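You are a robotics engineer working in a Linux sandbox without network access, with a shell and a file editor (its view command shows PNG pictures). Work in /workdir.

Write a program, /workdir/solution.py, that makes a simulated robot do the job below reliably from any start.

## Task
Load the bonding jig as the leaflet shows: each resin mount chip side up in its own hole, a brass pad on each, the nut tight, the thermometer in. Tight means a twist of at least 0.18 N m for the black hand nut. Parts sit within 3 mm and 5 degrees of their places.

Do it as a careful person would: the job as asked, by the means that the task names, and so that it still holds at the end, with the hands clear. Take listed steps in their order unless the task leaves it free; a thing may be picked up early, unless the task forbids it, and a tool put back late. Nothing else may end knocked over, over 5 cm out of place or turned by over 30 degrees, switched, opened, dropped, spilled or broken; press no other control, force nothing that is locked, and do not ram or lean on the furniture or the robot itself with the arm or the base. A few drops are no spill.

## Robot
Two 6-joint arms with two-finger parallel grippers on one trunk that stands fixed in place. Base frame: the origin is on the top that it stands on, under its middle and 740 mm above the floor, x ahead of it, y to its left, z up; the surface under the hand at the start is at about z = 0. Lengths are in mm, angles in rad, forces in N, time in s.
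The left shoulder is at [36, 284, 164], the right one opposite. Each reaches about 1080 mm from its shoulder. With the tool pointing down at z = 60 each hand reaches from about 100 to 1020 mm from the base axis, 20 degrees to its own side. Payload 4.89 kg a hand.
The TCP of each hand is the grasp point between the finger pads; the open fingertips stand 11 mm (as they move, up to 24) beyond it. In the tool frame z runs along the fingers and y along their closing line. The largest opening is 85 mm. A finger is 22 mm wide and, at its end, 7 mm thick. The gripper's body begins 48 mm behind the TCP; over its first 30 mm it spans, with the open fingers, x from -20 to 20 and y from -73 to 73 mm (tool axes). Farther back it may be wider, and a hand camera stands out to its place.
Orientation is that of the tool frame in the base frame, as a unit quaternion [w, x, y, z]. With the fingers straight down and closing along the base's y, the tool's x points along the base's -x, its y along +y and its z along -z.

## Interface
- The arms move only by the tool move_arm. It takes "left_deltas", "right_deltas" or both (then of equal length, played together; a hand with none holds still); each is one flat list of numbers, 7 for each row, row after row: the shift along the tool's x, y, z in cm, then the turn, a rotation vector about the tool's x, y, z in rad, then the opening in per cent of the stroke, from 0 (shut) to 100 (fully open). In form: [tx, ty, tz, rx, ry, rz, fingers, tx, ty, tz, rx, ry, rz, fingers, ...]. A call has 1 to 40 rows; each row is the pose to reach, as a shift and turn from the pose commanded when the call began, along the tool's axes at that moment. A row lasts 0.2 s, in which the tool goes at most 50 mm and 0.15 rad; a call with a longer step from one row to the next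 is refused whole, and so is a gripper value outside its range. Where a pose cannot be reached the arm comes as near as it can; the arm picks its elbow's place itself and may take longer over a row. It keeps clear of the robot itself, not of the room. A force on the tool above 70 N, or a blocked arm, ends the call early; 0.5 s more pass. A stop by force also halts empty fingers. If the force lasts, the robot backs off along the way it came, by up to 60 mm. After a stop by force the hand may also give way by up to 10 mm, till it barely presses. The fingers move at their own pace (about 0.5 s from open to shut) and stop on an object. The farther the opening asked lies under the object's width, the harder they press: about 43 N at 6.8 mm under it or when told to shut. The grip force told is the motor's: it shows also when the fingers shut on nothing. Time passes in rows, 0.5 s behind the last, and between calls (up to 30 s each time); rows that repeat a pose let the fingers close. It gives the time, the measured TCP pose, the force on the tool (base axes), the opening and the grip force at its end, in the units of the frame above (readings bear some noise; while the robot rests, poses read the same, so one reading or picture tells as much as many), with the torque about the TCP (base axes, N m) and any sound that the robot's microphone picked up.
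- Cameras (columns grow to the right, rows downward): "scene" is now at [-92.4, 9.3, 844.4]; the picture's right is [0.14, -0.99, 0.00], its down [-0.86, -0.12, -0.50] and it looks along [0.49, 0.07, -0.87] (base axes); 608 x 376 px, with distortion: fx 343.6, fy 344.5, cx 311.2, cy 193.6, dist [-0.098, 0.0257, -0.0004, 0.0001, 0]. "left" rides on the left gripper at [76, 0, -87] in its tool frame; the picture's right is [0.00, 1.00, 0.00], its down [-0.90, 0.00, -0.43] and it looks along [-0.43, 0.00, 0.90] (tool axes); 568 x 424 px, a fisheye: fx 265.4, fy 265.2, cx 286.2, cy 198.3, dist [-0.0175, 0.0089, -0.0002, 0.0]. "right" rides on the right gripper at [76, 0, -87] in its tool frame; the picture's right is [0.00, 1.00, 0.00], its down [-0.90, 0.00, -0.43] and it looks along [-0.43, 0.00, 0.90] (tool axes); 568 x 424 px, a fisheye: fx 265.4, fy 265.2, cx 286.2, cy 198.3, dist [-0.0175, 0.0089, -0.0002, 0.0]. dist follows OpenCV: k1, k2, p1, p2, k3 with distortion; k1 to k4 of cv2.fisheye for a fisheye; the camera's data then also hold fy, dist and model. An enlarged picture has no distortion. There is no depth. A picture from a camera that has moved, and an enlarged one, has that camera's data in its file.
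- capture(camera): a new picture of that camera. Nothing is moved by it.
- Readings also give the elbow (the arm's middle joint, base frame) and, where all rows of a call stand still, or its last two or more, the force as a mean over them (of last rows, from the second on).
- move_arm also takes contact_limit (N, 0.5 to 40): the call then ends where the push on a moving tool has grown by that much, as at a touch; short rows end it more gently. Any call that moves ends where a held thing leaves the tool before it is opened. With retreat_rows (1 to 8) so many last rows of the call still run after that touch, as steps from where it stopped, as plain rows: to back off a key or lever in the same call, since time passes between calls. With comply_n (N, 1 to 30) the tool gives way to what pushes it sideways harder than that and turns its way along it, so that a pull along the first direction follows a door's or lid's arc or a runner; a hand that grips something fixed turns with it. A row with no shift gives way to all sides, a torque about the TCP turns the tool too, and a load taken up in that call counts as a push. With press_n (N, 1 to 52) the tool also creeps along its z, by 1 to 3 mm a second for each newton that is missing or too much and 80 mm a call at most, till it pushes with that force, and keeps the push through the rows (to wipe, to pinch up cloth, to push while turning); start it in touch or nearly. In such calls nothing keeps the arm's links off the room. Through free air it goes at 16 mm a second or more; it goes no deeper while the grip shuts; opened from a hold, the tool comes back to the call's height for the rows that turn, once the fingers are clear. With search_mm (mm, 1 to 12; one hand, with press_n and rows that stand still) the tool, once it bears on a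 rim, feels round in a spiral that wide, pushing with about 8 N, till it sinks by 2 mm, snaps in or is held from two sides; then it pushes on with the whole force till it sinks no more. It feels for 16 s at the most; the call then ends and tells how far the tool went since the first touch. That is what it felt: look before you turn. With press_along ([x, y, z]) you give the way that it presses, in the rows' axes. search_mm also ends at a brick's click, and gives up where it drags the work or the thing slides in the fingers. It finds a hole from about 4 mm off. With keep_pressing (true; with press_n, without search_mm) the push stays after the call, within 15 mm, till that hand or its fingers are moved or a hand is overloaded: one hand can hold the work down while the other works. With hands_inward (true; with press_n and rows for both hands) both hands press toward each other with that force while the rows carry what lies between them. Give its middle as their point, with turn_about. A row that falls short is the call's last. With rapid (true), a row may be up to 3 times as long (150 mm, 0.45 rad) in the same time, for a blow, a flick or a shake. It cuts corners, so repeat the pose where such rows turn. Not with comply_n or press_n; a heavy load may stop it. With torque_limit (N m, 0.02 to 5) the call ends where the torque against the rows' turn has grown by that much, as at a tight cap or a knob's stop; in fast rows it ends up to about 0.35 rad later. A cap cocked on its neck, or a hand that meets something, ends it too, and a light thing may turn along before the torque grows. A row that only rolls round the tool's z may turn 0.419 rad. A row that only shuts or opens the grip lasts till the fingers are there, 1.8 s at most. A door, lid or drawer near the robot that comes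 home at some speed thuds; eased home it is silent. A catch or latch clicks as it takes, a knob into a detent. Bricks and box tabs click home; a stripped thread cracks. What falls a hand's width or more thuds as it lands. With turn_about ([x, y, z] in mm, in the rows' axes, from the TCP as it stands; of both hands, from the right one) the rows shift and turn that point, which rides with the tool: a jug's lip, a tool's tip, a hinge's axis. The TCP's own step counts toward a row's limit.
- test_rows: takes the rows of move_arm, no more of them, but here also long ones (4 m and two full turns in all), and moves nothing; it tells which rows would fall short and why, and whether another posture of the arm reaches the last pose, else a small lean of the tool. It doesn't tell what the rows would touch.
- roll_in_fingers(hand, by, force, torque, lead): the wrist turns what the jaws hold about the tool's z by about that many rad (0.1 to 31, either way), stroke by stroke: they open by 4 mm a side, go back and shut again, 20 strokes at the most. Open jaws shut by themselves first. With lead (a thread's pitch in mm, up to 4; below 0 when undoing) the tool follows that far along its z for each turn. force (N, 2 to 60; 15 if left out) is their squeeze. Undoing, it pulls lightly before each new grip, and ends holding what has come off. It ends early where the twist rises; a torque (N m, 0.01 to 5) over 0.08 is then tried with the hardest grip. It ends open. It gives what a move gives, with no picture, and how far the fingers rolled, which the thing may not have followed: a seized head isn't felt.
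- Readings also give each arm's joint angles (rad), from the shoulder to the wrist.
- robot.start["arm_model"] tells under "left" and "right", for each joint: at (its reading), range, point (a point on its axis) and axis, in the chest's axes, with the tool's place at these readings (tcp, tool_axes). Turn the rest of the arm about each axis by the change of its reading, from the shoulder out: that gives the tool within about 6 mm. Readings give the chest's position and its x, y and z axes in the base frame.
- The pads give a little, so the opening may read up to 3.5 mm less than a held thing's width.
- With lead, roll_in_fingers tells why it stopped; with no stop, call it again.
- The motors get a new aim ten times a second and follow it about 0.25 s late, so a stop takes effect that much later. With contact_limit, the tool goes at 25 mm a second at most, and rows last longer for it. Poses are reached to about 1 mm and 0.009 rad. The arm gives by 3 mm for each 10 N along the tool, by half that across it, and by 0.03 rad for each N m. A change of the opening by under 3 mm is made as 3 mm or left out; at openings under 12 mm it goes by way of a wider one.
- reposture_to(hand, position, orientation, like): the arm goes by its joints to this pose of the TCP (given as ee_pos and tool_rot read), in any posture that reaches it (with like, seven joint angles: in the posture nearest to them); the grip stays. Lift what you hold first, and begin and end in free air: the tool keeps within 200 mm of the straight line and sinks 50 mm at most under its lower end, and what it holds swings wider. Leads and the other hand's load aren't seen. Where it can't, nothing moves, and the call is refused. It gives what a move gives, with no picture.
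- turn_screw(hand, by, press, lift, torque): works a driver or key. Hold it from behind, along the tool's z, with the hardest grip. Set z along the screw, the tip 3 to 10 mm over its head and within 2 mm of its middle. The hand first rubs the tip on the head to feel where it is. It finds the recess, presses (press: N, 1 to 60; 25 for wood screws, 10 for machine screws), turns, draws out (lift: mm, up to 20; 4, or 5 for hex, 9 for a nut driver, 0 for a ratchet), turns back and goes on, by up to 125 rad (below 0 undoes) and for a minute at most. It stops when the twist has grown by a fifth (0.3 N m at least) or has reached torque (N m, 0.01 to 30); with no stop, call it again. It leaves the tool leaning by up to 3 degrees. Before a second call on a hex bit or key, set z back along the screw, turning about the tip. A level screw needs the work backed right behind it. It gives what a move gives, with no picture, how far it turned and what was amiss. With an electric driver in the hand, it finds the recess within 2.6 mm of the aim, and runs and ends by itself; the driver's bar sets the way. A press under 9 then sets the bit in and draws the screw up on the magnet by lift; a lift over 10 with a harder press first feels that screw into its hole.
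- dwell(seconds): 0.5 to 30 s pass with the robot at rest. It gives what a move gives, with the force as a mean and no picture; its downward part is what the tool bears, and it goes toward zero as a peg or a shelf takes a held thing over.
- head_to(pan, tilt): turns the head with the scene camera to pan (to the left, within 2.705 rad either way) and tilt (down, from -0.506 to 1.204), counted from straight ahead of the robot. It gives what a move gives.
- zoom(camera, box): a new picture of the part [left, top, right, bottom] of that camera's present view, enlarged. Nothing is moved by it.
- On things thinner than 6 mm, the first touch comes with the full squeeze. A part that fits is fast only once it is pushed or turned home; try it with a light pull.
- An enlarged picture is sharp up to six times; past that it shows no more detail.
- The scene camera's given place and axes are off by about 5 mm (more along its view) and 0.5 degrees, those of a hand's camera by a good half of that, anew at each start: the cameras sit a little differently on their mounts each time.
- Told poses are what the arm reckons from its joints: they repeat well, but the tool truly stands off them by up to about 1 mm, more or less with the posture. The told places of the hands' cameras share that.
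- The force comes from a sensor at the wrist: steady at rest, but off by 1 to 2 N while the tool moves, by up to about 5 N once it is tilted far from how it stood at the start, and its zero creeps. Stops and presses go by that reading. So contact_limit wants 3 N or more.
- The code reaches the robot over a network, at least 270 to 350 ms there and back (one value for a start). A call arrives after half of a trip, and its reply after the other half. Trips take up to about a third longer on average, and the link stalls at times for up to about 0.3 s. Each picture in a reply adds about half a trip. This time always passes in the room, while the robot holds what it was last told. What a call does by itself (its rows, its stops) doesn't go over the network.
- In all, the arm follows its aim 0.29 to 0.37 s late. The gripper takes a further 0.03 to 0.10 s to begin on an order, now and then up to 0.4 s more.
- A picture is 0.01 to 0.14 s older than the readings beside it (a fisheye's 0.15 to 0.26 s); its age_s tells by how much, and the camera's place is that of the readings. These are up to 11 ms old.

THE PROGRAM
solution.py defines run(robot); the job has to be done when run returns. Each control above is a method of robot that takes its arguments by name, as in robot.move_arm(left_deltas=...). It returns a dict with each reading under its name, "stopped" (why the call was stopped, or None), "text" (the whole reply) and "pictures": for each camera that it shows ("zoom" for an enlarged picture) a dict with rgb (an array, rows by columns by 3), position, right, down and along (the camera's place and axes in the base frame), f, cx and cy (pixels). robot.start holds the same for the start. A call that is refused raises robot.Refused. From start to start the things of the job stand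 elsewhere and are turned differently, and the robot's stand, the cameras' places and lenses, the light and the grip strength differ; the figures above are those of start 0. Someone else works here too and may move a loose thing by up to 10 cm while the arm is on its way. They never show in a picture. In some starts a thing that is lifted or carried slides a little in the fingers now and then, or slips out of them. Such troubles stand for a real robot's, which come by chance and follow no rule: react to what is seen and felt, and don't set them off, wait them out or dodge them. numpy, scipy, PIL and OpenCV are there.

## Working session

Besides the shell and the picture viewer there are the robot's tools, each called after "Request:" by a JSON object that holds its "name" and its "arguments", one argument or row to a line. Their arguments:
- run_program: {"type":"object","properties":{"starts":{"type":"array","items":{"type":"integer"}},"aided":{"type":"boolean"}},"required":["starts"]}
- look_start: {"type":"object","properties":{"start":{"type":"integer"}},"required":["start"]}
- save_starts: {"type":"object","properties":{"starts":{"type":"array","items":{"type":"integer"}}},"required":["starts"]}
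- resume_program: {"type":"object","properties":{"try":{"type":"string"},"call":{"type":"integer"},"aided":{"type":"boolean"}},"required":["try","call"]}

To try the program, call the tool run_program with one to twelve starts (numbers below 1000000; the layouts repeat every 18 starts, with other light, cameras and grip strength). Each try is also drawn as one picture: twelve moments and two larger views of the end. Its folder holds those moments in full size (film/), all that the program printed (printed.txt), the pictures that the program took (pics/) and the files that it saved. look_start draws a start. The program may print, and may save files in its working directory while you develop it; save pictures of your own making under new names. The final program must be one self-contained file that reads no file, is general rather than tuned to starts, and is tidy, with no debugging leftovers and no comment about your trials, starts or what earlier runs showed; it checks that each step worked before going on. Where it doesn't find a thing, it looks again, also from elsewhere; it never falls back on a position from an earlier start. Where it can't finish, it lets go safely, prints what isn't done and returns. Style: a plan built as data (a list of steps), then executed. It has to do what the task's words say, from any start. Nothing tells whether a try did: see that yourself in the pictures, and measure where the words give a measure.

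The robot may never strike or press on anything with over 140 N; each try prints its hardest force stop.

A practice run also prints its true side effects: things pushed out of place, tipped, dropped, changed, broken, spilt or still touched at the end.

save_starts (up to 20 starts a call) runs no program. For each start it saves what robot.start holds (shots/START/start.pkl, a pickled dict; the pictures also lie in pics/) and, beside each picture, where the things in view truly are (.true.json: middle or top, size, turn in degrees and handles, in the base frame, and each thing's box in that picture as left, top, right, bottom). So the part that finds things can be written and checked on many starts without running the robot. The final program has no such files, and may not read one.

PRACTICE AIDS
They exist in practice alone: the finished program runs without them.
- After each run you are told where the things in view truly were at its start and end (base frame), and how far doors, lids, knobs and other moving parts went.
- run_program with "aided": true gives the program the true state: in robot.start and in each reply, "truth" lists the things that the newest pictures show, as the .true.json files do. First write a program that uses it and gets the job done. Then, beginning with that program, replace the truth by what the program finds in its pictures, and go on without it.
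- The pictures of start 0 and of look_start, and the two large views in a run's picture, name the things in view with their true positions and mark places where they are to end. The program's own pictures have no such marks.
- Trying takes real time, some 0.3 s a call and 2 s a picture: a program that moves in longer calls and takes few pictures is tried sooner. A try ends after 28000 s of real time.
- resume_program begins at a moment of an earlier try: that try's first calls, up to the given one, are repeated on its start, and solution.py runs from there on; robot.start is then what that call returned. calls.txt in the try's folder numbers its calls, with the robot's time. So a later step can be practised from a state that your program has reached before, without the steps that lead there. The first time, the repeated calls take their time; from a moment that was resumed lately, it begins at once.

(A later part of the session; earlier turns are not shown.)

View /tmp/m.png

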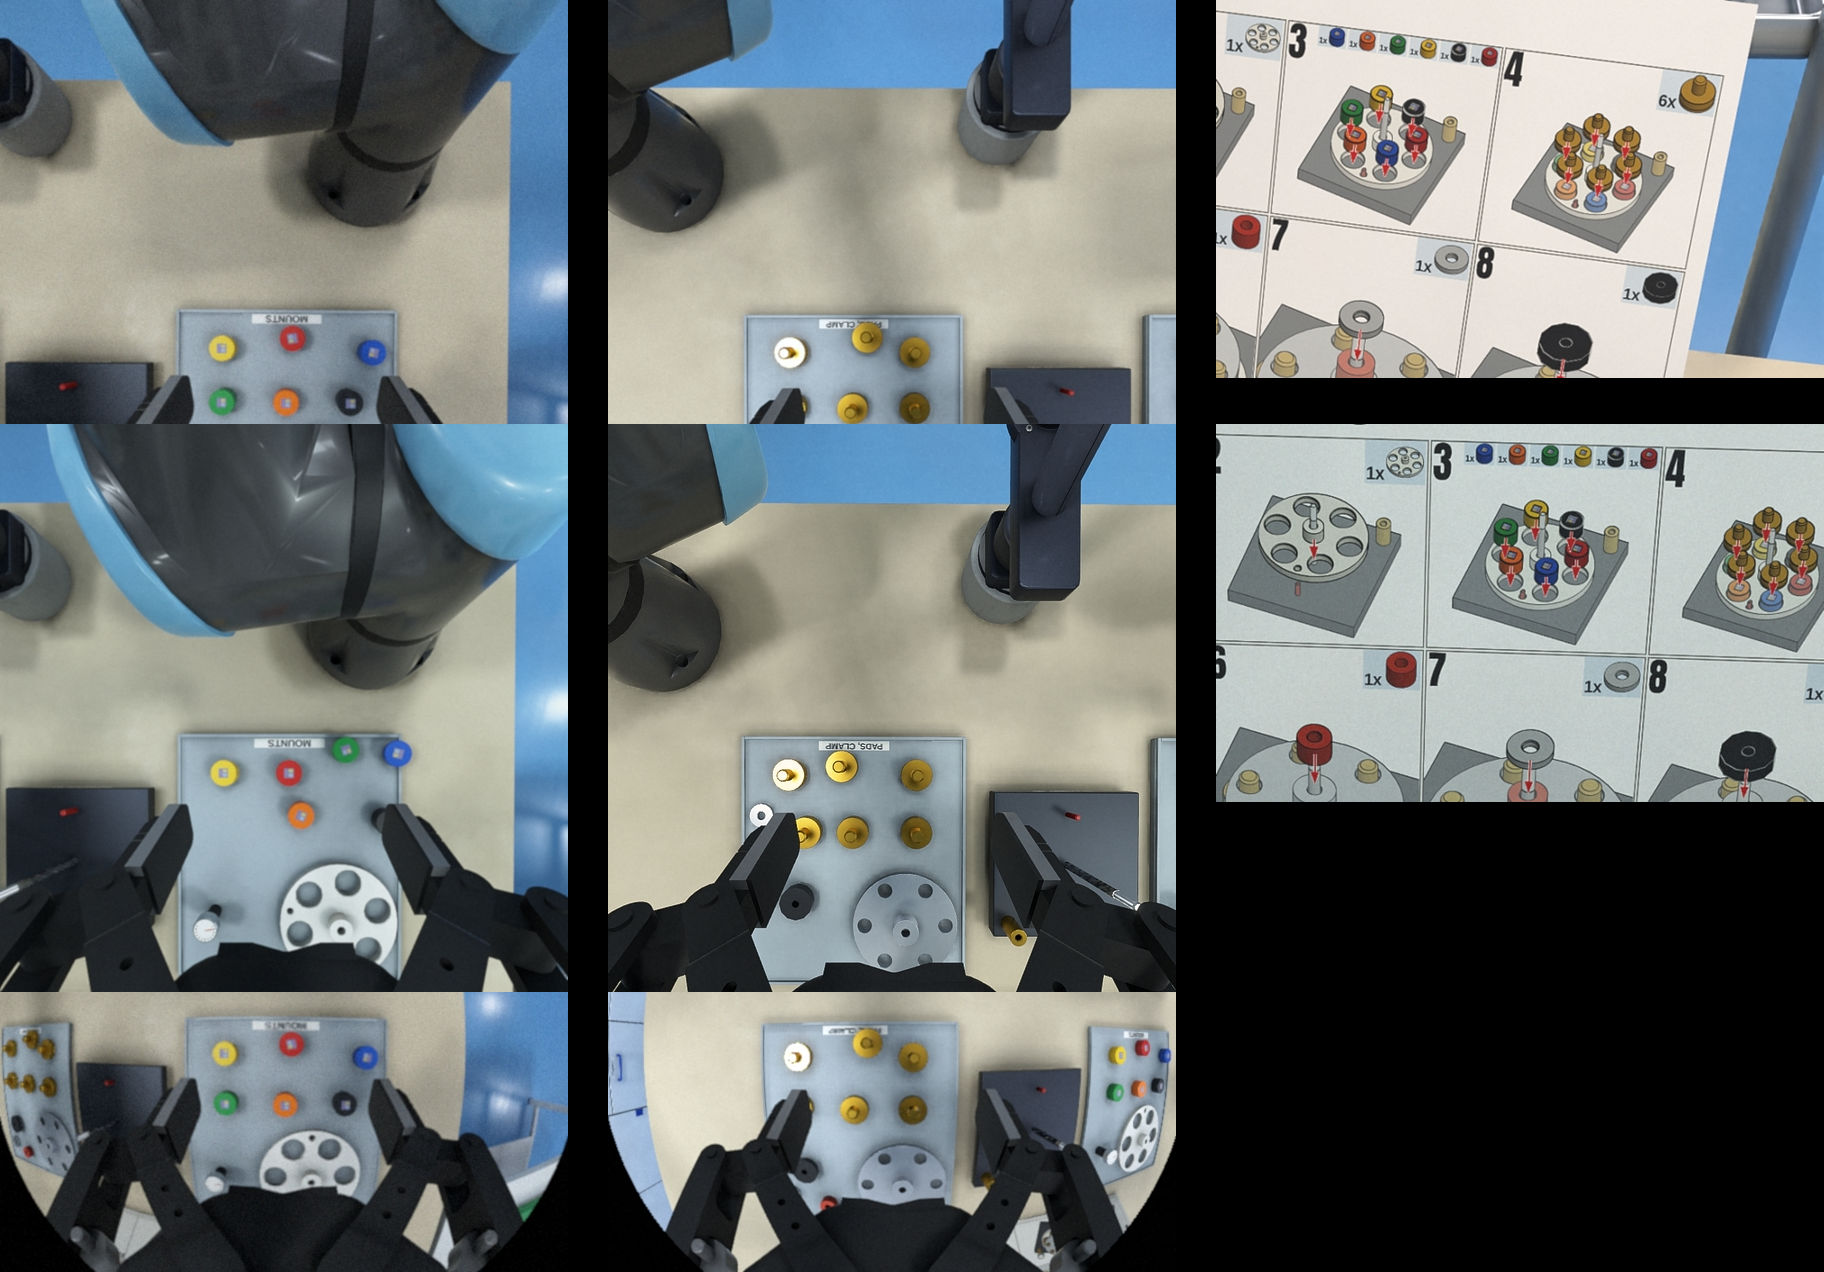

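```bash
cd /workdir; python3 -c "
import pickle, numpy as np
from scipy.spatial.transform import Rotation as Rot
np.set_printoptions(precision=3,suppress=True,linewidth=200)
for i in range(18):
    s=pickle.load(open(f'shots/{i}/start.pkl','rb'))
    o=''
    for h in ['left','right']:
        p=s['pictures'][h]; q=s[h+'_tool_rot']; R=Rot.from_quat([q[1],q[2],q[3],q[0]]).as_matrix()
        o+=f\" {h[0]} {p['rgb'].shape[:2]} f{p['f']} {p['cx']} {p['cy']} {p.get('model')} {R.T@(p['position']-s[h+'_ee_pos'])} {R.T@p['along']}\"
    p=s['pictures']['scene']
    print(i,o,p['rgb'].shape[:2],p['f'],p.get('model'))
o=pickle.load(open('runs/003_start3/out.pkl','rb'))
for k in ['leftz','rightz']: print(o[k]['rgb'].shape,o[k]['f'],o[k]['cx'],o[k]['cy'])
"; cat shots/1/pics/000_left.true.json | python3 -c "
import json,sys
print([t['name'] for t in json.load(sys.stdin)['things']])"; python3 -c "
import json
for t in json.load(open('/workdir/shots/14/pics/000_scene.true.json'))['things'][-4:]: print(t)"
```

```text
0  l (424, 568) f265.4 286.2 198.3 fisheye [ 76.3   0.2 -88.3] [-0.431  0.001  0.902] r (424, 568) f265.4 286.2 198.3 fisheye [ 76.     -0.573 -86.699] [-0.431  0.002  0.902] (376, 608) 343.6 radial
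1  l (424, 568) f265.4 286.2 198.3 fisheye [ 76.4  -0.2 -87.9] [-0.429 -0.002  0.903] r (424, 568) f265.4 286.2 198.3 fisheye [ 76.626   0.307 -86.655] [-0.43  -0.002  0.903] (376, 608) 259.1 radial
2  l (424, 568) f265.4 286.2 198.3 fisheye [ 76.1     0.052 -88.   ] [-0.43  -0.001  0.903] r (424, 568) f265.4 286.2 198.3 fisheye [ 75.7    -0.149 -86.5  ] [-0.431 -0.001  0.902] (376, 608) 283.7 radial
3  l (424, 568) f265.4 286.2 198.3 fisheye [ 76.   -0.2 -88.4] [-0.43   0.001  0.903] r (424, 568) f265.4 286.2 198.3 fisheye [ 76.1    -0.874 -86.798] [-0.43   0.001  0.903] (376, 608) 349.0 radial
4  l (424, 568) f265.4 286.2 198.3 fisheye [ 76.6   0.2 -88.6] [-0.429 -0.001  0.903] r (424, 568) f265.4 286.2 198.3 fisheye [ 76.7   0.9 -86.5] [-0.429  0.     0.903] (376, 608) 270.2 radial
5  l (424, 568) f265.4 286.2 198.3 fisheye [ 76.5    -0.153 -87.7  ] [-0.43   0.001  0.903] r (424, 568) f265.4 286.2 198.3 fisheye [ 77.     -0.019 -86.7  ] [-0.43   0.001  0.903] (376, 608) 346.7 radial
6  l (424, 568) f265.4 286.2 198.3 fisheye [ 76.7  -0.2 -88.1] [-0.43   0.     0.903] r (424, 568) f265.4 286.2 198.3 fisheye [ 76.926   0.081 -86.754] [-0.429 -0.     0.903] (376, 608) 285.7 radial
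7  l (424, 568) f265.4 286.2 198.3 fisheye [ 76.   -0.1 -88.4] [-0.431 -0.001  0.902] r (424, 568) f265.4 286.2 198.3 fisheye [ 76.227  -0.8   -86.653] [-0.432 -0.001  0.902] (376, 608) 272.1 radial
8  l (424, 568) f265.4 286.2 198.3 fisheye [ 76.5  -0.2 -88.4] [-0.431 -0.     0.902] r (424, 568) f265.4 286.2 198.3 fisheye [ 76.3  -0.7 -86.7] [-0.431 -0.001  0.902] (376, 608) 295.3 radial
9  l (424, 568) f265.4 286.2 198.3 fisheye [ 76.401   0.247 -88.2  ] [-0.431 -0.     0.902] r (424, 568) f265.4 286.2 198.3 fisheye [ 75.8   0.8 -86.6] [-0.431 -0.001  0.902] (376, 608) 302.2 radial
10  l (424, 568) f265.4 286.2 198.3 fisheye [ 76.5    -0.124 -88.   ] [-0.43  -0.     0.903] r (424, 568) f265.4 286.2 198.3 fisheye [ 76.5  -0.6 -86.8] [-0.43   0.     0.903] (376, 608) 313.1 radial
11  l (424, 568) f265.4 286.2 198.3 fisheye [ 76.3   0.4 -88.7] [-0.43  -0.001  0.903] r (424, 568) f265.4 286.2 198.3 fisheye [ 75.4   0.1 -86.6] [-0.43   0.     0.903] (376, 608) 299.5 radial
12  l (424, 568) f265.4 286.2 198.3 fisheye [ 76.2     0.152 -88.2  ] [-0.431 -0.001  0.902] r (424, 568) f265.4 286.2 198.3 fisheye [ 77.     -0.146 -86.7  ] [-0.431 -0.001  0.902] (376, 608) 318.7 radial
13  l (424, 568) f265.4 286.2 198.3 fisheye [ 76.5    -0.075 -87.7  ] [-0.432  0.001  0.902] r (424, 568) f265.4 286.2 198.3 fisheye [ 76.5   0.6 -86.9] [-0.432  0.     0.902] (376, 608) 313.9 radial
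14  l (424, 568) f265.4 286.2 198.3 fisheye [ 76.2   0.2 -88.2] [-0.432 -0.001  0.902] r (424, 568) f265.4 286.2 198.3 fisheye [ 76.    0.4 -86.4] [-0.433 -0.     0.901] (376, 608) 271.9 radial
15  l (424, 568) f265.4 286.2 198.3 fisheye [ 76.1  -0.1 -88. ] [-0.43   0.     0.903] r (424, 568) f265.4 286.2 198.3 fisheye [ 77.   -0.1 -86.4] [-0.431  0.     0.902] (376, 608) 311.0 radial
16  l (424, 568) f265.4 286.2 198.3 fisheye [ 76.499  -0.353 -88.2  ] [-0.429 -0.     0.903] r (424, 568) f265.4 286.2 198.3 fisheye [ 76.9  -0.5 -86.6] [-0.43   0.     0.903] (376, 608) 268.1 radial
17  l (424, 568) f265.4 286.2 198.3 fisheye [ 76.6     0.053 -88.   ] [-0.43  -0.001  0.903] r (424, 568) f265.4 286.2 198.3 fisheye [ 76.673  -0.047 -86.447] [-0.43  -0.     0.903] (376, 608) 347.7 radial
(568, 568, 3) 274.1 286.8 340.4
(568, 568, 3) 274.1 286.8 340.4
['bonding jig base', 'white locating disc', 'red resin mount', 'black resin mount', 'yellow resin mount', 'green resin mount', 'orange resin mount', 'blue resin mount', 'brass pressure pad', 'brass pressure pad', 'brass pressure pad', 'brass pressure pad', 'brass pressure pad', 'brass pressure pad', 'pressure plate', 'red buffer sleeve']
{'name': 'red buffer sleeve', 'centre': [386.0, -163.0, 16.0], 'size': [24.0, 24.0, 16.0], 'yaw': -99.0, 'tilt': 0, 'foot_top_z': [8.0, 24.0], 'box': [381, 234, 389, 243]}
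{'name': 'thick washer', 'centre': [465.0, -246.0, 11.0], 'size': [28.0, 28.0, 5.0], 'yaw': -17.0, 'tilt': 0, 'foot_top_z': [8.0, 13.0], 'box': [403, 221, 411, 228]}
{'name': 'dial thermometer', 'centre': [405.0, 280.0, 30.0], 'size': [27.0, 27.0, 39.0], 'yaw': -90.0, 'tilt': 0, 'foot_top_z': [10.0, 49.0], 'box': [257, 206, 265, 215]}
{'name': 'black hand nut', 'centre': [363.0, -232.0, 16.0], 'size': [38.0, 38.0, 16.0], 'yaw': 17.0, 'tilt': 0, 'foot_top_z': [8.0, 24.0], 'box': [398, 242, 411, 254]}
```

```bash
mkdir -p /workdir/dev; cd /workdir
cat > dev/probe_lib.py <<'EOF'
import numpy as np, json, pickle
from PIL import Image
from scipy.spatial.transform import Rotation as Rot
def Rq(q): return Rot.from_quat([q[1],q[2],q[3],q[0]]).as_matrix()
DOWN=np.diag([-1.,1,-1])
def pose(yaw=0,tilt=0): return Rot.from_euler('z',yaw).as_matrix()@Rot.from_euler('y',tilt).as_matrix()@DOWN
def proj(c,P):
    d=np.array(P,float)-c['position']; x,y,z=d@c['right'],d@c['down'],d@c['along']
    if c.get('model')=='fisheye':
        r=np.hypot(x,y);t=np.arctan2(r,z);k=c['dist'];td=t*(1+k[0]*t**2+k[1]*t**4+k[2]*t**6)
        return c['cx']+c['f']*td*x/r,c['cy']+c['fy']*td*y/r
    x/=z;y/=z;r2=x*x+y*y;k=c.get('dist',[0,0]);s=1+k[0]*r2+k[1]*r2*r2
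    return c['cx']+c['f']*x*s,c['cy']+c.get('fy',c['f'])*y*s
class P:
    def __init__(s,robot):
        s.r=robot;s.st=robot.start;s.out={}
        s.cmd={h:(np.array(s.st[h+'_ee_pos']),Rq(s.st[h+'_tool_rot'])) for h in('left','right')}
        s.g={'left':100,'right':100}
        s.cam0={h:s.st['pictures'][h] for h in('left','right')} if 'left' in s.st['pictures'] else None
    def meas(s,h): return np.array(s.st[h+'_ee_pos']),Rq(s.st[h+'_tool_rot'])
    def go(s,h,p,R=None,g=None,step=35,**kw):
        p0,R0=s.cmd[h];R=R0 if R is None else R;p=np.array(p,float)
        if g is not None:s.g[h]=g
        d=R0.T@(p-p0);rv=Rot.from_matrix(R0.T@R).as_rotvec()
        n=int(max(np.linalg.norm(d)/step,np.linalg.norm(rv)/.13))+1
        rows=[]
        for i in list(range(1,n+1))+[n]:rows+=list(d*i/n/10)+list(rv*i/n)+[s.g[h]]
        s.st=s.r.move_arm(**{h+'_deltas':[float(x) for x in rows]},**kw)
        s.cmd[h]=(p,R)
        pm,Rm=s.meas(h)
        print(h,'go',np.round(p,1),'err',np.round(pm-p,2),np.round(Rot.from_matrix(Rm@R.T).as_rotvec(),4),s.st['stopped'],'F',s.st[h+'_wrist_force'],'w',s.st[h+'_grip_width'],s.st[h+'_grasp_force'])
        if s.st['stopped']:s.cmd[h]=(pm,Rm)
        return s.st
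    def shot(s,name,h,at=None,rad=None):
        if at is None: r=s.r.capture(camera=h);pic=r['pictures'][h]
        else:
            p,R=s.meas(h)
            c=dict(s.cam0[h],position=p+R@[76,0,-87],right=R@[0,1,0],down=R@[-.9024,0,-.431],along=R@[-.431,0,.9024])
            u,v=proj(c,at);k=265*rad/np.linalg.norm(np.array(at)-c['position'])
            r=s.r.zoom(camera=h,box=[int(max(0,u-k)),int(max(0,v-k)),int(min(568,u+k)),int(min(424,v+k))]);pic=r['pictures']['zoom']
        s.out[name]=dict(pic,tcp=np.array(r[h+'_ee_pos']),R=Rq(r[h+'_tool_rot']),truth=r.get('truth'),hand=h,width=r[h+'_grip_width'])
    def save(s): pickle.dump(s.out,open('out.pkl','wb'))
EOF
cat > dev/p1.py <<'EOF'
def run(robot):
    s=P(robot)
    B=np.array([390,70,0.])
    s.go('right',[400,-300,260],pose())
    s.go('left',[420,70,260],pose())
    s.shot('base_top','left',B+[0,0,30],130)
    s.go('left',[380,70,170],pose())
    s.shot('base_near','left',B+[0,0,30],110)
    s.shot('post_near','left',B+[0,0,100],30)
    s.go('left',[460,355,110],pose())
    s.shot('disc','left',[455,355,20],80)
    s.go('left',[350,320,60],pose())
    s.shot('mount','left',[350,320,20],30)
    s.go('left',[455,230,90],pose())
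    s.shot('thermo','left',[455,230,30],35)
    s.go('left',[300,70,200],pose())
    s.go('left',[270,70,80],pose(0,-0.75))
    s.shot('base_side','left',B+[0,0,50],110)
    s.shot('post_side','left',B+[0,0,95],30)
    s.shot('pin_side','left',B+[-58,0,25],25)
    s.shot('well_side','left',B+[66,-66,30],35)
    s.go('left',[300,70,200],pose())
    s.go('left',[400,300,260],pose())
    s.go('right',[465,-118,110],pose())
    s.shot('plate','right',[465,-118,20],75)
    s.go('right',[354,-180,70],pose())
    s.shot('pad','right',[354,-180,20],30)
    s.go('right',[490,-250,80],pose())
    s.shot('small','right',[480,-255,15],60)
    s.go('right',[230,-105,70],pose(0,-0.75))
    s.shot('pad_side','right',[286,-105,22],30)
    s.shot('plate_side','right',[465,-118,20],70)
    s.shot('small_side','right',[480,-255,15],60)
    s.save()
    print(' '*3000)
EOF
cat dev/probe_lib.py dev/p1.py > solution.py
cat > dev/mont.py <<'EOF'
import pickle,sys
from PIL import Image,ImageDraw
def mont(ims,out,cols=3,size=568,labels=None):
    rows=(len(ims)+cols-1)//cols
    W=Image.new('RGB',(size*cols,size*rows))
    for i,m in enumerate(ims):
        m=m if isinstance(m,Image.Image) else Image.fromarray(m)
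        k=size/max(m.size); m=m.resize((int(m.size[0]*k),int(m.size[1]*k)),Image.LANCZOS)
        if labels: ImageDraw.Draw(m).text((3,3),str(labels[i]),fill=(255,0,255))
        W.paste(m,((i%cols)*size,(i//cols)*size))
    W.save(out)
if __name__=='__main__':
    o=pickle.load(open(sys.argv[1]+'/out.pkl','rb'))
    ks=sys.argv[4:] or list(o)
    mont([o[k]['rgb'] for k in ks],'/tmp/m.png',int(sys.argv[2]),int(sys.argv[3]),ks)
EOF
```

```text
(no output)
```

Request:
{"name": "run_program", "arguments": {
  "starts": [0],
  "aided": true
}}

```text
start 0: the program crashed; ended at 5 s after 3 calls; force stops 0; side effects: none; picture: runs/004_start0/film.png
truly, at the start (base frame, mm): bonding jig base middle [390.0, 70.0, 58.0], turned -90.0 degrees; white locating disc middle [455.0, 355.0, 21.0], turned -90.0 degrees; red resin mount middle [275.0, 327.0, 18.0], turned 100.0 degrees; black resin mount middle [350.0, 395.0, 18.0], turned -90.0 degrees; yellow resin mount middle [287.0, 245.0, 18.0], turned -90.0 degrees; green resin mount middle [350.0, 245.0, 18.0], turned -90.0 degrees; orange resin mount middle [350.0, 320.0, 18.0], turned -90.0 degrees; blue resin mount middle [291.0, 421.0, 18.0], turned 77.0 degrees; brass pressure pad middle [354.0, -105.0, 23.0], turned -90.0 degrees; brass pressure pad middle [354.0, -180.0, 23.0], turned -90.0 degrees; brass pressure pad middle [354.0, -255.0, 23.0], turned -90.0 degrees; brass pressure pad middle [286.0, -105.0, 23.0], turned -90.0 degrees; brass pressure pad middle [268.0, -162.0, 23.0], turned -56.0 degrees; brass pressure pad middle [286.0, -255.0, 23.0], turned -90.0 degrees; pressure plate middle [465.0, -118.0, 19.0], turned -90.0 degrees; red buffer sleeve middle [505.0, -225.0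, 16.0], turned -90.0 degrees
truly, at the end (base frame, mm): bonding jig base middle [390.0, 70.0, 58.0], turned -90.0 degrees; white locating disc middle [455.0, 355.0, 21.0], turned -90.0 degrees; red resin mount middle [275.0, 327.0, 18.0], turned 100.0 degrees; black resin mount middle [350.0, 395.0, 18.0], turned -90.0 degrees; yellow resin mount middle [287.0, 245.0, 18.0], turned -90.0 degrees; green resin mount middle [350.0, 245.0, 18.0], turned -90.0 degrees; orange resin mount middle [350.0, 320.0, 18.0], turned -90.0 degrees; blue resin mount middle [291.0, 421.0, 18.0], turned 77.0 degrees; brass pressure pad middle [354.0, -105.0, 23.0], turned -90.0 degrees; brass pressure pad middle [354.0, -180.0, 23.0], turned -90.0 degrees; brass pressure pad middle [354.0, -255.0, 23.0], turned -90.0 degrees; brass pressure pad middle [286.0, -105.0, 23.0], turned -90.0 degrees; brass pressure pad middle [268.0, -162.0, 23.0], turned -56.0 degrees; brass pressure pad middle [286.0, -255.0, 23.0], turned -90.0 degrees; pressure plate middle [465.0, -118.0, 19.0], turned -90.0 degrees; red buffer sleeve middle [505.0, -225.0, 16.0], turned -90.0 degrees
right go [ 400. -300.  260.] err [-0.5  0.4 -0.2] [-0.002  0.     0.   ] None F [0.2, -0.1, 0.4] w 85.1 0.0
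left go [420.  70. 260.] err [-0.2  0.8 -0.1] [0. 0. 0.] None F [0.1, -0.4, -0.2] w 85.1 0.2
Traceback (most recent call last):
  File "solution.py", line 48, in run
    s.shot('base_top','left',B+[0,0,30],130)
    ~~~~~~^^^^^^^^^^^^^^^^^^^^^^^^^^^^^^^^^^
  File "solution.py", line 41, in shot
    s.out[name]=dict(pic,tcp=np.array(r[h+'_ee_pos']),R=Rq(r[h+'_tool_rot']),truth=r.get('truth'),hand=h,width=r[h+'_grip_width'])
                                      ~^^^^^^^^^^^^^
KeyError: 'left_ee_pos'
```

```bash
cd /workdir; sed -i "s/tcp=np.array(r\[h+'_ee_pos'\]),R=Rq(r\[h+'_tool_rot'\])/tcp=s.meas(h)[0],R=s.meas(h)[1]/; s/width=r\[h/width=s.st[h/" dev/probe_lib.py; cat dev/probe_lib.py dev/p1.py > solution.py
```

```text
(no output)
```

Request:
{"name": "run_program", "arguments": {
  "starts": [0],
  "aided": true
}}

```text
start 0: the program ran to its end; ended at 42 s after 30 calls; force stops 0; side effects: none; picture: runs/005_start0/film.png
truly, at the start (base frame, mm): bonding jig base middle [390.0, 70.0, 58.0], turned -90.0 degrees; white locating disc middle [455.0, 355.0, 21.0], turned -90.0 degrees; red resin mount middle [275.0, 327.0, 18.0], turned 100.0 degrees; black resin mount middle [350.0, 395.0, 18.0], turned -90.0 degrees; yellow resin mount middle [287.0, 245.0, 18.0], turned -90.0 degrees; green resin mount middle [350.0, 245.0, 18.0], turned -90.0 degrees; orange resin mount middle [350.0, 320.0, 18.0], turned -90.0 degrees; blue resin mount middle [291.0, 421.0, 18.0], turned 77.0 degrees; brass pressure pad middle [354.0, -105.0, 23.0], turned -90.0 degrees; brass pressure pad middle [354.0, -180.0, 23.0], turned -90.0 degrees; brass pressure pad middle [354.0, -255.0, 23.0], turned -90.0 degrees; brass pressure pad middle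 [286.0, -105.0, 23.0], turned -90.0 degrees; brass pressure pad middle [268.0, -162.0, 23.0], turned -56.0 degrees; brass pressure pad middle [286.0, -255.0, 23.0], turned -90.0 degrees; pressure plate middle [465.0, -118.0, 19.0], turned -90.0 degrees; red buffer sleeve middle [505.0, -225.0, 16.0], turned -90.0 degrees
truly, at the end (base frame, mm): bonding jig base middle [390.0, 70.0, 58.0], turned -90.0 degrees; white locating disc middle [455.0, 355.0, 21.0], turned -90.0 degrees; red resin mount middle [275.0, 327.0, 18.0], turned 100.0 degrees; black resin mount middle [350.0, 395.0, 18.0], turned -90.0 degrees; yellow resin mount middle [287.0, 245.0, 18.0], turned -90.0 degrees; green resin mount middle [350.0, 245.0, 18.0], turned -90.0 degrees; orange resin mount middle [350.0, 320.0, 18.0], turned -90.0 degrees; blue resin mount middle [291.0, 421.0, 18.0], turned 77.0 degrees; brass pressure pad middle [354.0, -105.0, 23.0], turned -90.0 degrees; brass pressure pad middle [354.0, -180.0, 23.0], turned -90.0 degrees; brass pressure pad middle [354.0, -255.0, 23.0], turned -90.0 degrees; brass pressure pad middle [286.0, -105.0, 23.0], turned -90.0 degrees; brass pressure pad middle [268.0, -162.0, 23.0], turned -56.0 degrees; brass pressure pad middle [286.0, -255.0, 23.0], turned -90.0 degrees; pressure plate middle [465.0, -118.0, 19.0], turned -90.0 degrees; red buffer sleeve middle [505.0, -225.0, 16.0], turned -90.0 degrees
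```

```bash
cd /workdir; grep go runs/005_start0/printed.txt; python3 dev/mont.py runs/005_start0 4 480
```

```text
right go [ 400. -300.  260.] err [-0.6  0.   0. ] [0. 0. 0.] None F [0.0, -0.2, -0.1] w 85.1 0.0
left go [420.  70. 260.] err [-0.7  0.2 -0.2] [0. 0. 0.] None F [-0.4, -0.5, 0.0] w 85.1 0.2
left go [380.  70. 170.] err [-0.6  0.6 -0.3] [0. 0. 0.] None F [0.0, -0.9, -0.3] w 85.1 0.2
left go [460. 355. 110.] err [0.2 0.6 0. ] [-0.002  0.     0.   ] None F [0.3, 0.2, -0.3] w 85.1 0.1
left go [350. 320.  60.] err [ 0.3  0.1 -0.5] [ 0.    -0.002  0.   ] None F [-0.6, 0.0, 0.3] w 85.1 0.0
left go [455. 230.  90.] err [0.2 0.  0.2] [0. 0. 0.] None F [0.1, 0.1, -0.1] w 85.1 0.0
left go [300.  70. 200.] err [-0.3 -0.1  0.4] [0. 0. 0.] None F [0.0, -0.2, -0.9] w 85.1 0.0
left go [270.  70.  80.] err [-0.1 -0.1 -0.2] [ 0.0004 -0.0017  0.0045] None F [-1.9, -0.9, 0.7] w 85.1 0.1
left go [300.  70. 200.] err [-0.6  0.4  0. ] [-0.002 -0.002  0.   ] None F [-0.9, 0.2, -0.6] w 85.1 0.1
left go [400. 300. 260.] err [0.  0.9 0.1] [-0.002 -0.002  0.   ] None F [0.3, -0.3, -0.7] w 85.1 0.1
right go [ 465. -118.  110.] err [-0.4  0.   0.3] [-0.002  0.     0.   ] None F [-0.5, -0.2, 0.2] w 85.1 0.0
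right go [ 354. -180.   70.] err [-0.3  0.5  0.5] [0. 0. 0.] None F [-0.2, -0.5, 0.2] w 85.1 0.0
right go [ 490. -250.   80.] err [-0.3 -0.3 -0.2] [0.    0.002 0.   ] None F [-0.7, 0.3, 0.6] w 85.1 0.0
right go [ 230. -105.   70.] err [-0.3  0.2  0.5] [ 0.0045  0.0001 -0.0004] None F [3.2, 1.7, 3.4] w 85.1 0.0
```

View /tmp/m.png

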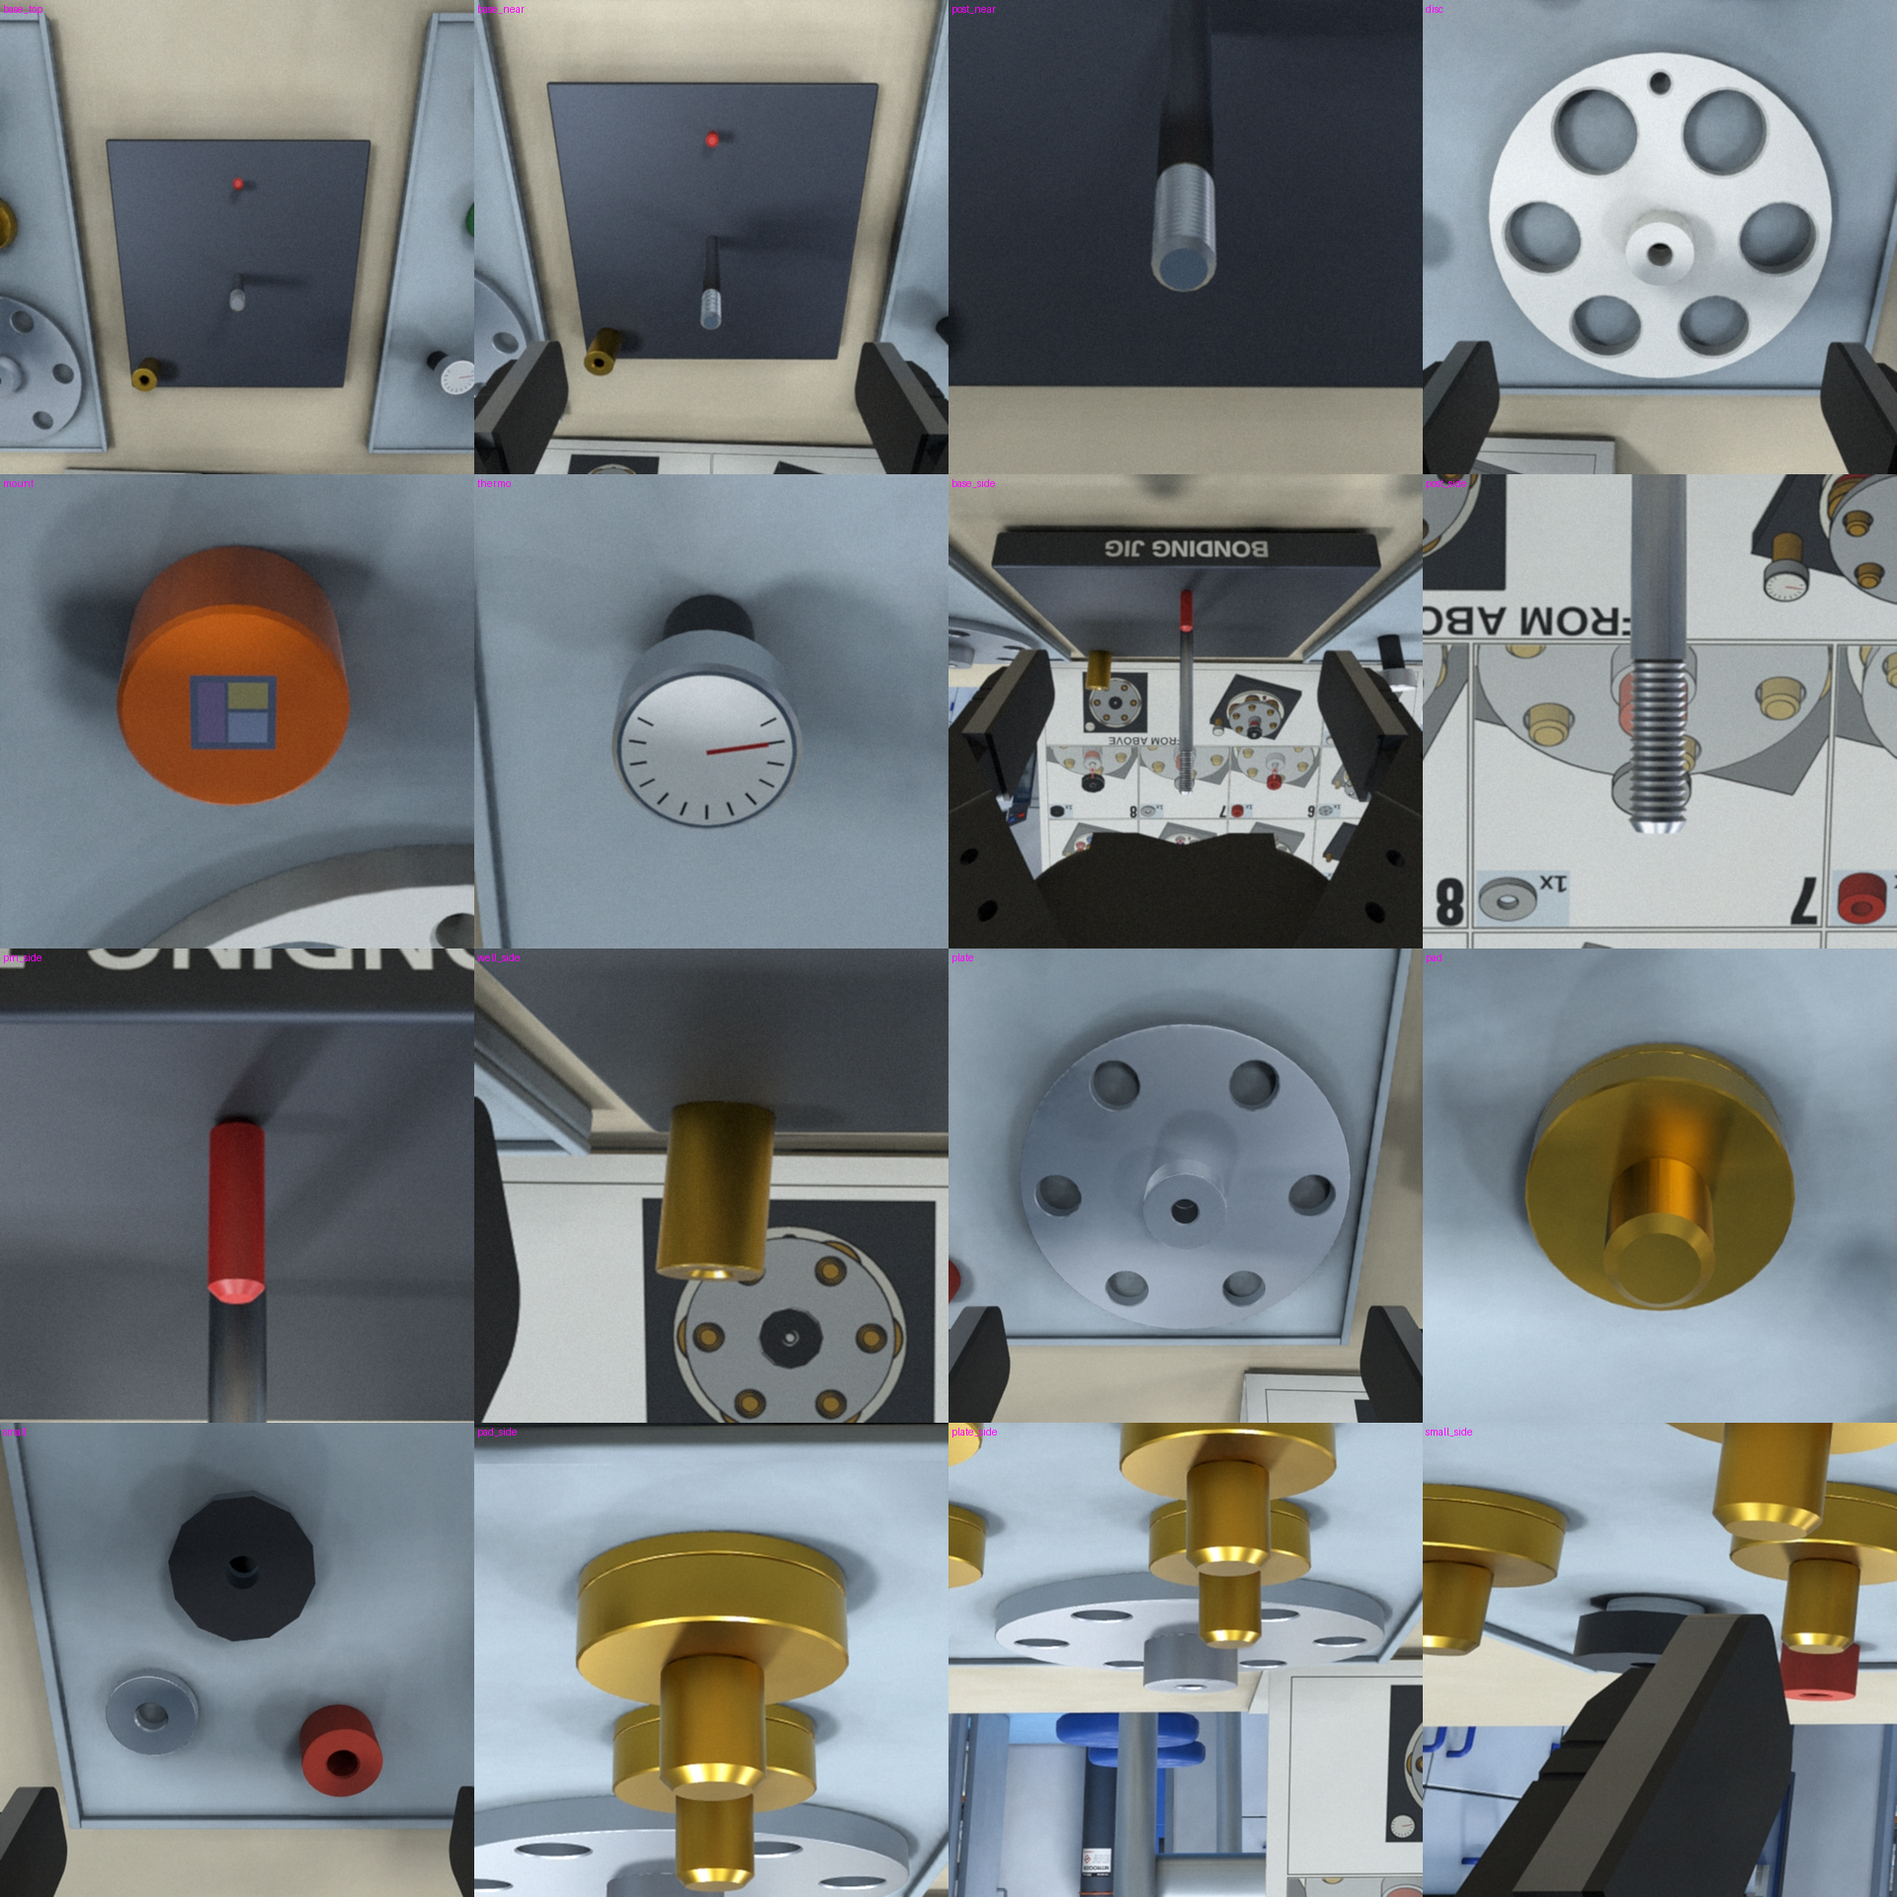

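```bash
cd /workdir; cat > dev/meas.py <<'EOF'
import pickle,numpy as np,cv2,sys
sys.path.insert(0,'dev')
from mont import mont
o=pickle.load(open('runs/005_start0/out.pkl','rb'))
def proj(c,P):
    d=P-c['position'];z=d@c['along']
    return np.stack([c['cx']+c['f']*(d@c['right'])/z,c['cy']+c['f']*(d@c['down'])/z],-1)
def plane(c,O,e1,e2,half,n=600,grid=5):
    t=np.linspace(-half,half,n)
    P=np.array(O)+t[None,:,None]*np.array(e1)+t[:,None,None]*np.array(e2)
    uv=proj(c,P).astype(np.float32)
    im=cv2.remap(c['rgb'],uv[...,0],uv[...,1],cv2.INTER_CUBIC)
    im=(255*(im/255.)**.7).astype(np.uint8)
    for g in np.arange(-(half//grid)*grid,half+1e-6,grid):
        k=int(round((g+half)/(2*half)*(n-1)))
        ov=im.copy()
        cv2.line(ov,(k,0),(k,n),(0,255,0),1);cv2.line(ov,(0,k),(n,k),(0,255,0),1)
        im=cv2.addWeighted(ov,.3,im,.7,0)
        cv2.putText(im,str(int(g)),(k,10),0,.35,(255,0,255));cv2.putText(im,str(int(O[2]+g*e2[2]) if e2[2] else int(g)),(0,k),0,.35,(255,0,255))
    return im
Y=[0,1,0];X=[1,0,0];Z=[0,0,-1]
if __name__=='__main__':
  ims=[plane(o['post_side'],[390,70,100],Y,Z,20,grid=2),plane(o['pin_side'],[332,70,28],Y,Z,20,grid=2),plane(o['well_side'],[460,0,30],Y,Z,25,grid=2),
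  plane(o['pad_side'],[286,-105,22],Y,Z,24,grid=2),plane(o['plate_side'],[465,-118,20],Y,Z,70,grid=5),plane(o['small_side'],[445,-250,16],Y,Z,30,grid=2)]
  mont(ims,'/tmp/m.png',3,600)
EOF
python3 dev/meas.py
```

```text
(no output)
```

View /tmp/m.png

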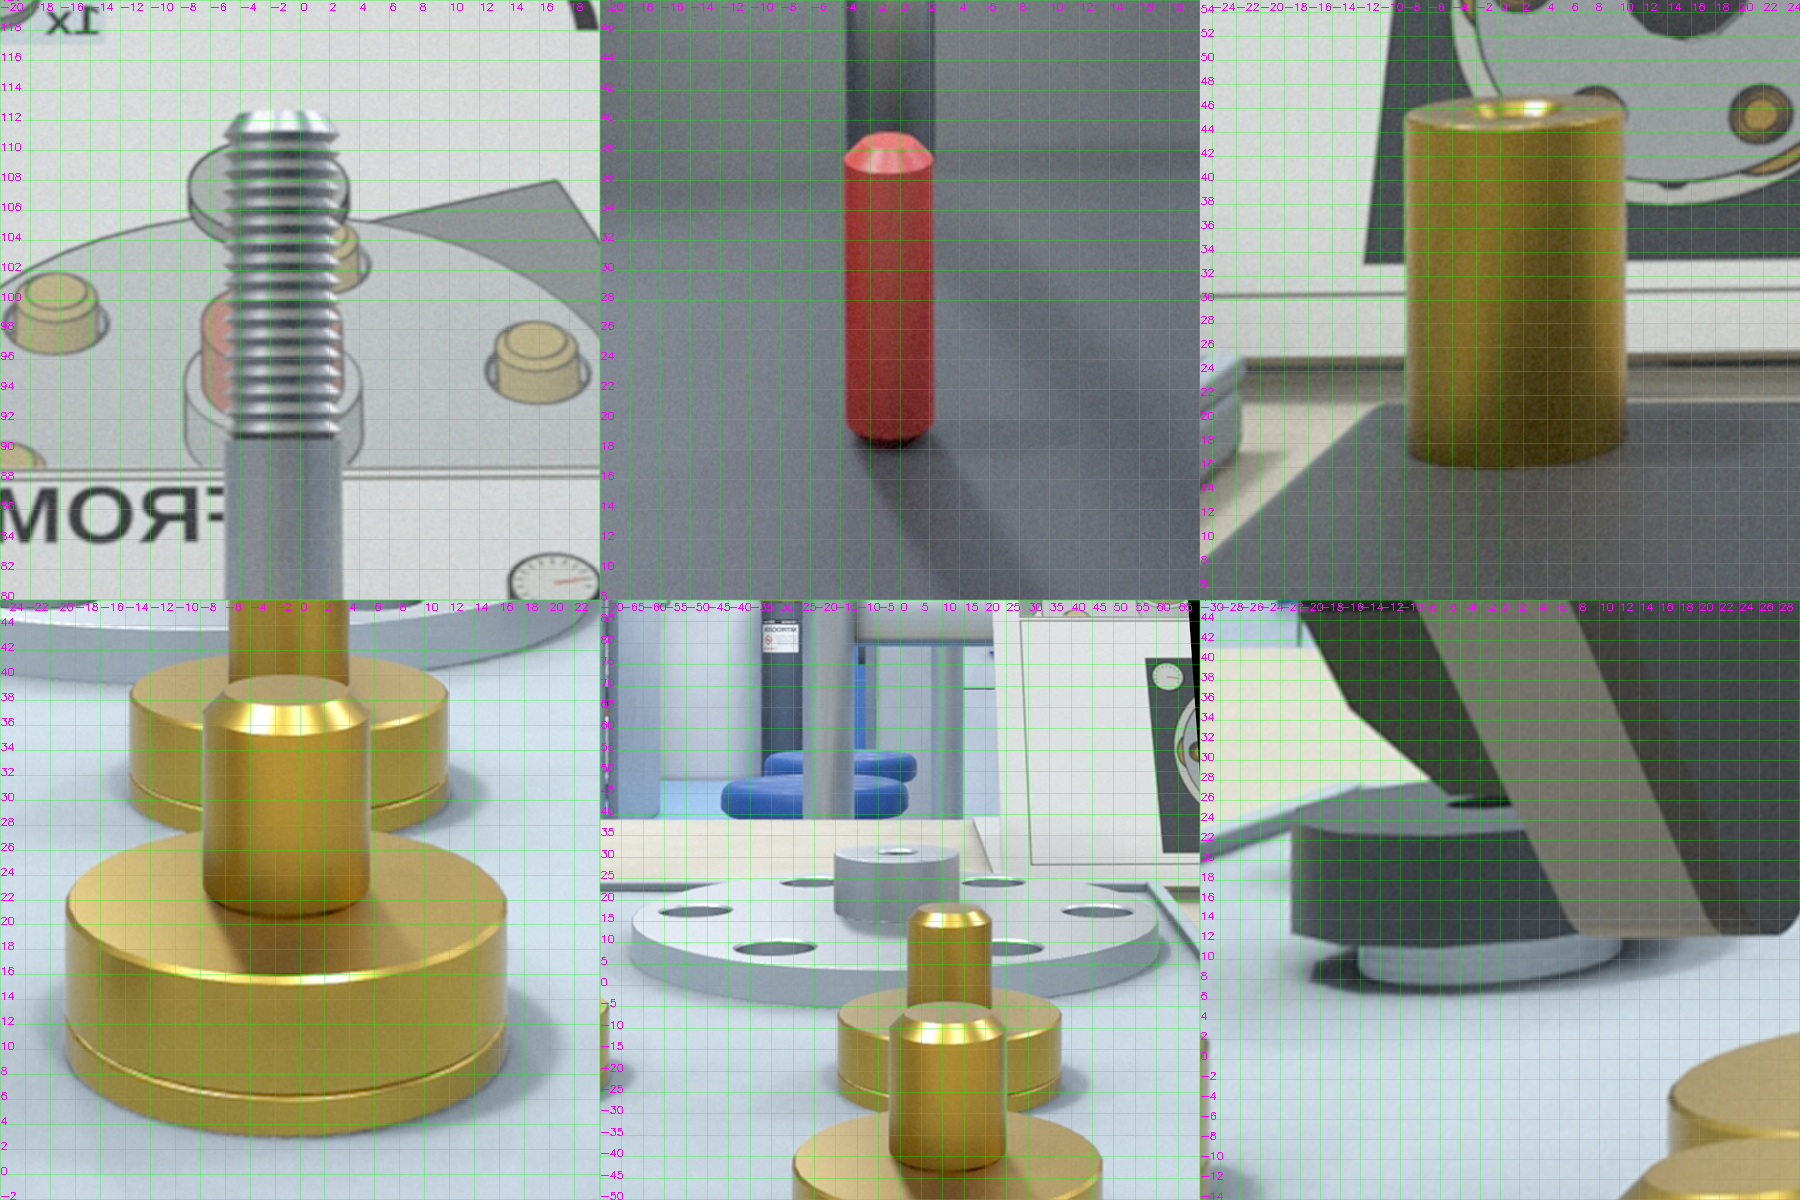

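```bash
cd /workdir
python3 -c "
import pickle,numpy as np
from scipy.spatial.transform import Rotation as Rot
np.set_printoptions(precision=4,suppress=True,linewidth=200)
o=pickle.load(open('runs/005_start0/out.pkl','rb'))
for k,c in o.items():
    R=c['R'];print(k,c['hand'],c['position'],c['tcp'],np.round(R.T@(c['position']-c['tcp']),2),R.T@c['right'],R.T@c['along'],c['f'],c['rgb'].shape)
for k,c in o.items():
    for t in c['truth'] or []:
        if any(n in t['name'] for n in ['nut','washer','therm']): print(k,t)
"
```

```text
base_top left [343.4  70.2 348. ] [419.3  70.2 259.8] [ 75.9   0.  -88.2] [-0.0002  1.     -0.0014] [-0.431   0.0012  0.9024] 532.2 (568, 568, 3)
base_near left [303.1  70.6 258.4] [379.4  70.6 169.7] [ 76.3   0.  -88.7] [-0.0006  1.     -0.001 ] [-0.4312  0.0007  0.9022] 516.7 (568, 568, 3)
post_near left [303.2  70.6 258.4] [379.4  70.6 169.7] [ 76.2   0.  -88.7] [-0.0006  1.     -0.0011] [-0.4312  0.0008  0.9022] 1647.4 (568, 568, 3)
disc left [384.  355.3 198.1] [460.2 355.6 110. ] [ 76.2   -0.48 -88.1 ] [-0.0003  1.     -0.0035] [-0.4311  0.003   0.9023] 578.3 (568, 568, 3)
mount left [274.3 320.2 147.9] [350.3 320.1  59.5] [ 75.82   0.1  -88.55] [-0.0003  1.     -0.0012] [-0.4295  0.001   0.9031] 1345.9 (568, 568, 3)
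thermo left [378.8 229.9 178.5] [455.2 230.   90.2] [ 76.4  -0.1 -88.3] [-0.0005  1.     -0.0009] [-0.4312  0.0006  0.9023] 1297.5 (568, 568, 3)
base_side left [155.   69.6  92.6] [269.9  69.9  79.8] [ 75.19   0.22 -87.82] [-0.0029  1.     -0.0003] [-0.4304 -0.0009  0.9026] 473.1 (568, 568, 3)
post_side left [155.   69.6  92.7] [269.9  69.9  79.8] [ 75.13   0.22 -87.89] [-0.0029  1.     -0.0003] [-0.4301 -0.001   0.9028] 1874.7 (568, 568, 3)
pin_side left [155.   69.6  92.7] [269.9  69.9  79.8] [ 75.13   0.22 -87.89] [-0.0029  1.     -0.0003] [-0.4302 -0.001   0.9027] 2118.9 (568, 568, 3)
well_side left [155.   69.6  92.7] [269.9  69.9  79.8] [ 75.13   0.22 -87.89] [-0.0029  1.     -0.0003] [-0.4302 -0.001   0.9027] 2118.9 (568, 568, 3)
plate right [ 388.5 -118.6  196.8] [ 464.6 -118.   110.3] [ 76.1   -0.77 -86.5 ] [-0.0004  1.     -0.0025] [-0.431   0.0021  0.9024] 644.4 (568, 568, 3)
pad right [ 277.7 -180.   157.1] [ 353.7 -179.5   70.5] [ 76.   -0.5 -86.6] [-0.0005  1.     -0.0003] [-0.4311  0.0001  0.9023] 1432.8 (568, 568, 3)
small right [ 413.5 -250.7  166.6] [ 489.7 -250.3   79.8] [ 76.37  -0.4  -86.65] [-0.0003  1.     -0.0005] [-0.4325  0.0003  0.9016] 703.7 (568, 568, 3)
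pad_side right [ 115.1 -105.5   81.9] [ 229.7 -104.8   70.5] [ 76.09  -0.69 -86.45] [-0.0012  1.     -0.0004] [-0.43   -0.0003  0.9028] 1671.2 (568, 568, 3)
plate_side right [ 115.1 -105.5   81.9] [ 229.7 -104.8   70.5] [ 76.09  -0.69 -86.45] [-0.0011  1.     -0.0003] [-0.4298 -0.0003  0.9029] 1327.4 (568, 568, 3)
small_side right [ 115.1 -105.5   81.9] [ 229.7 -104.8   70.5] [ 76.09  -0.69 -86.45] [-0.001   1.     -0.0002] [-0.4298 -0.0003  0.9029] 1488.1 (568, 568, 3)
```

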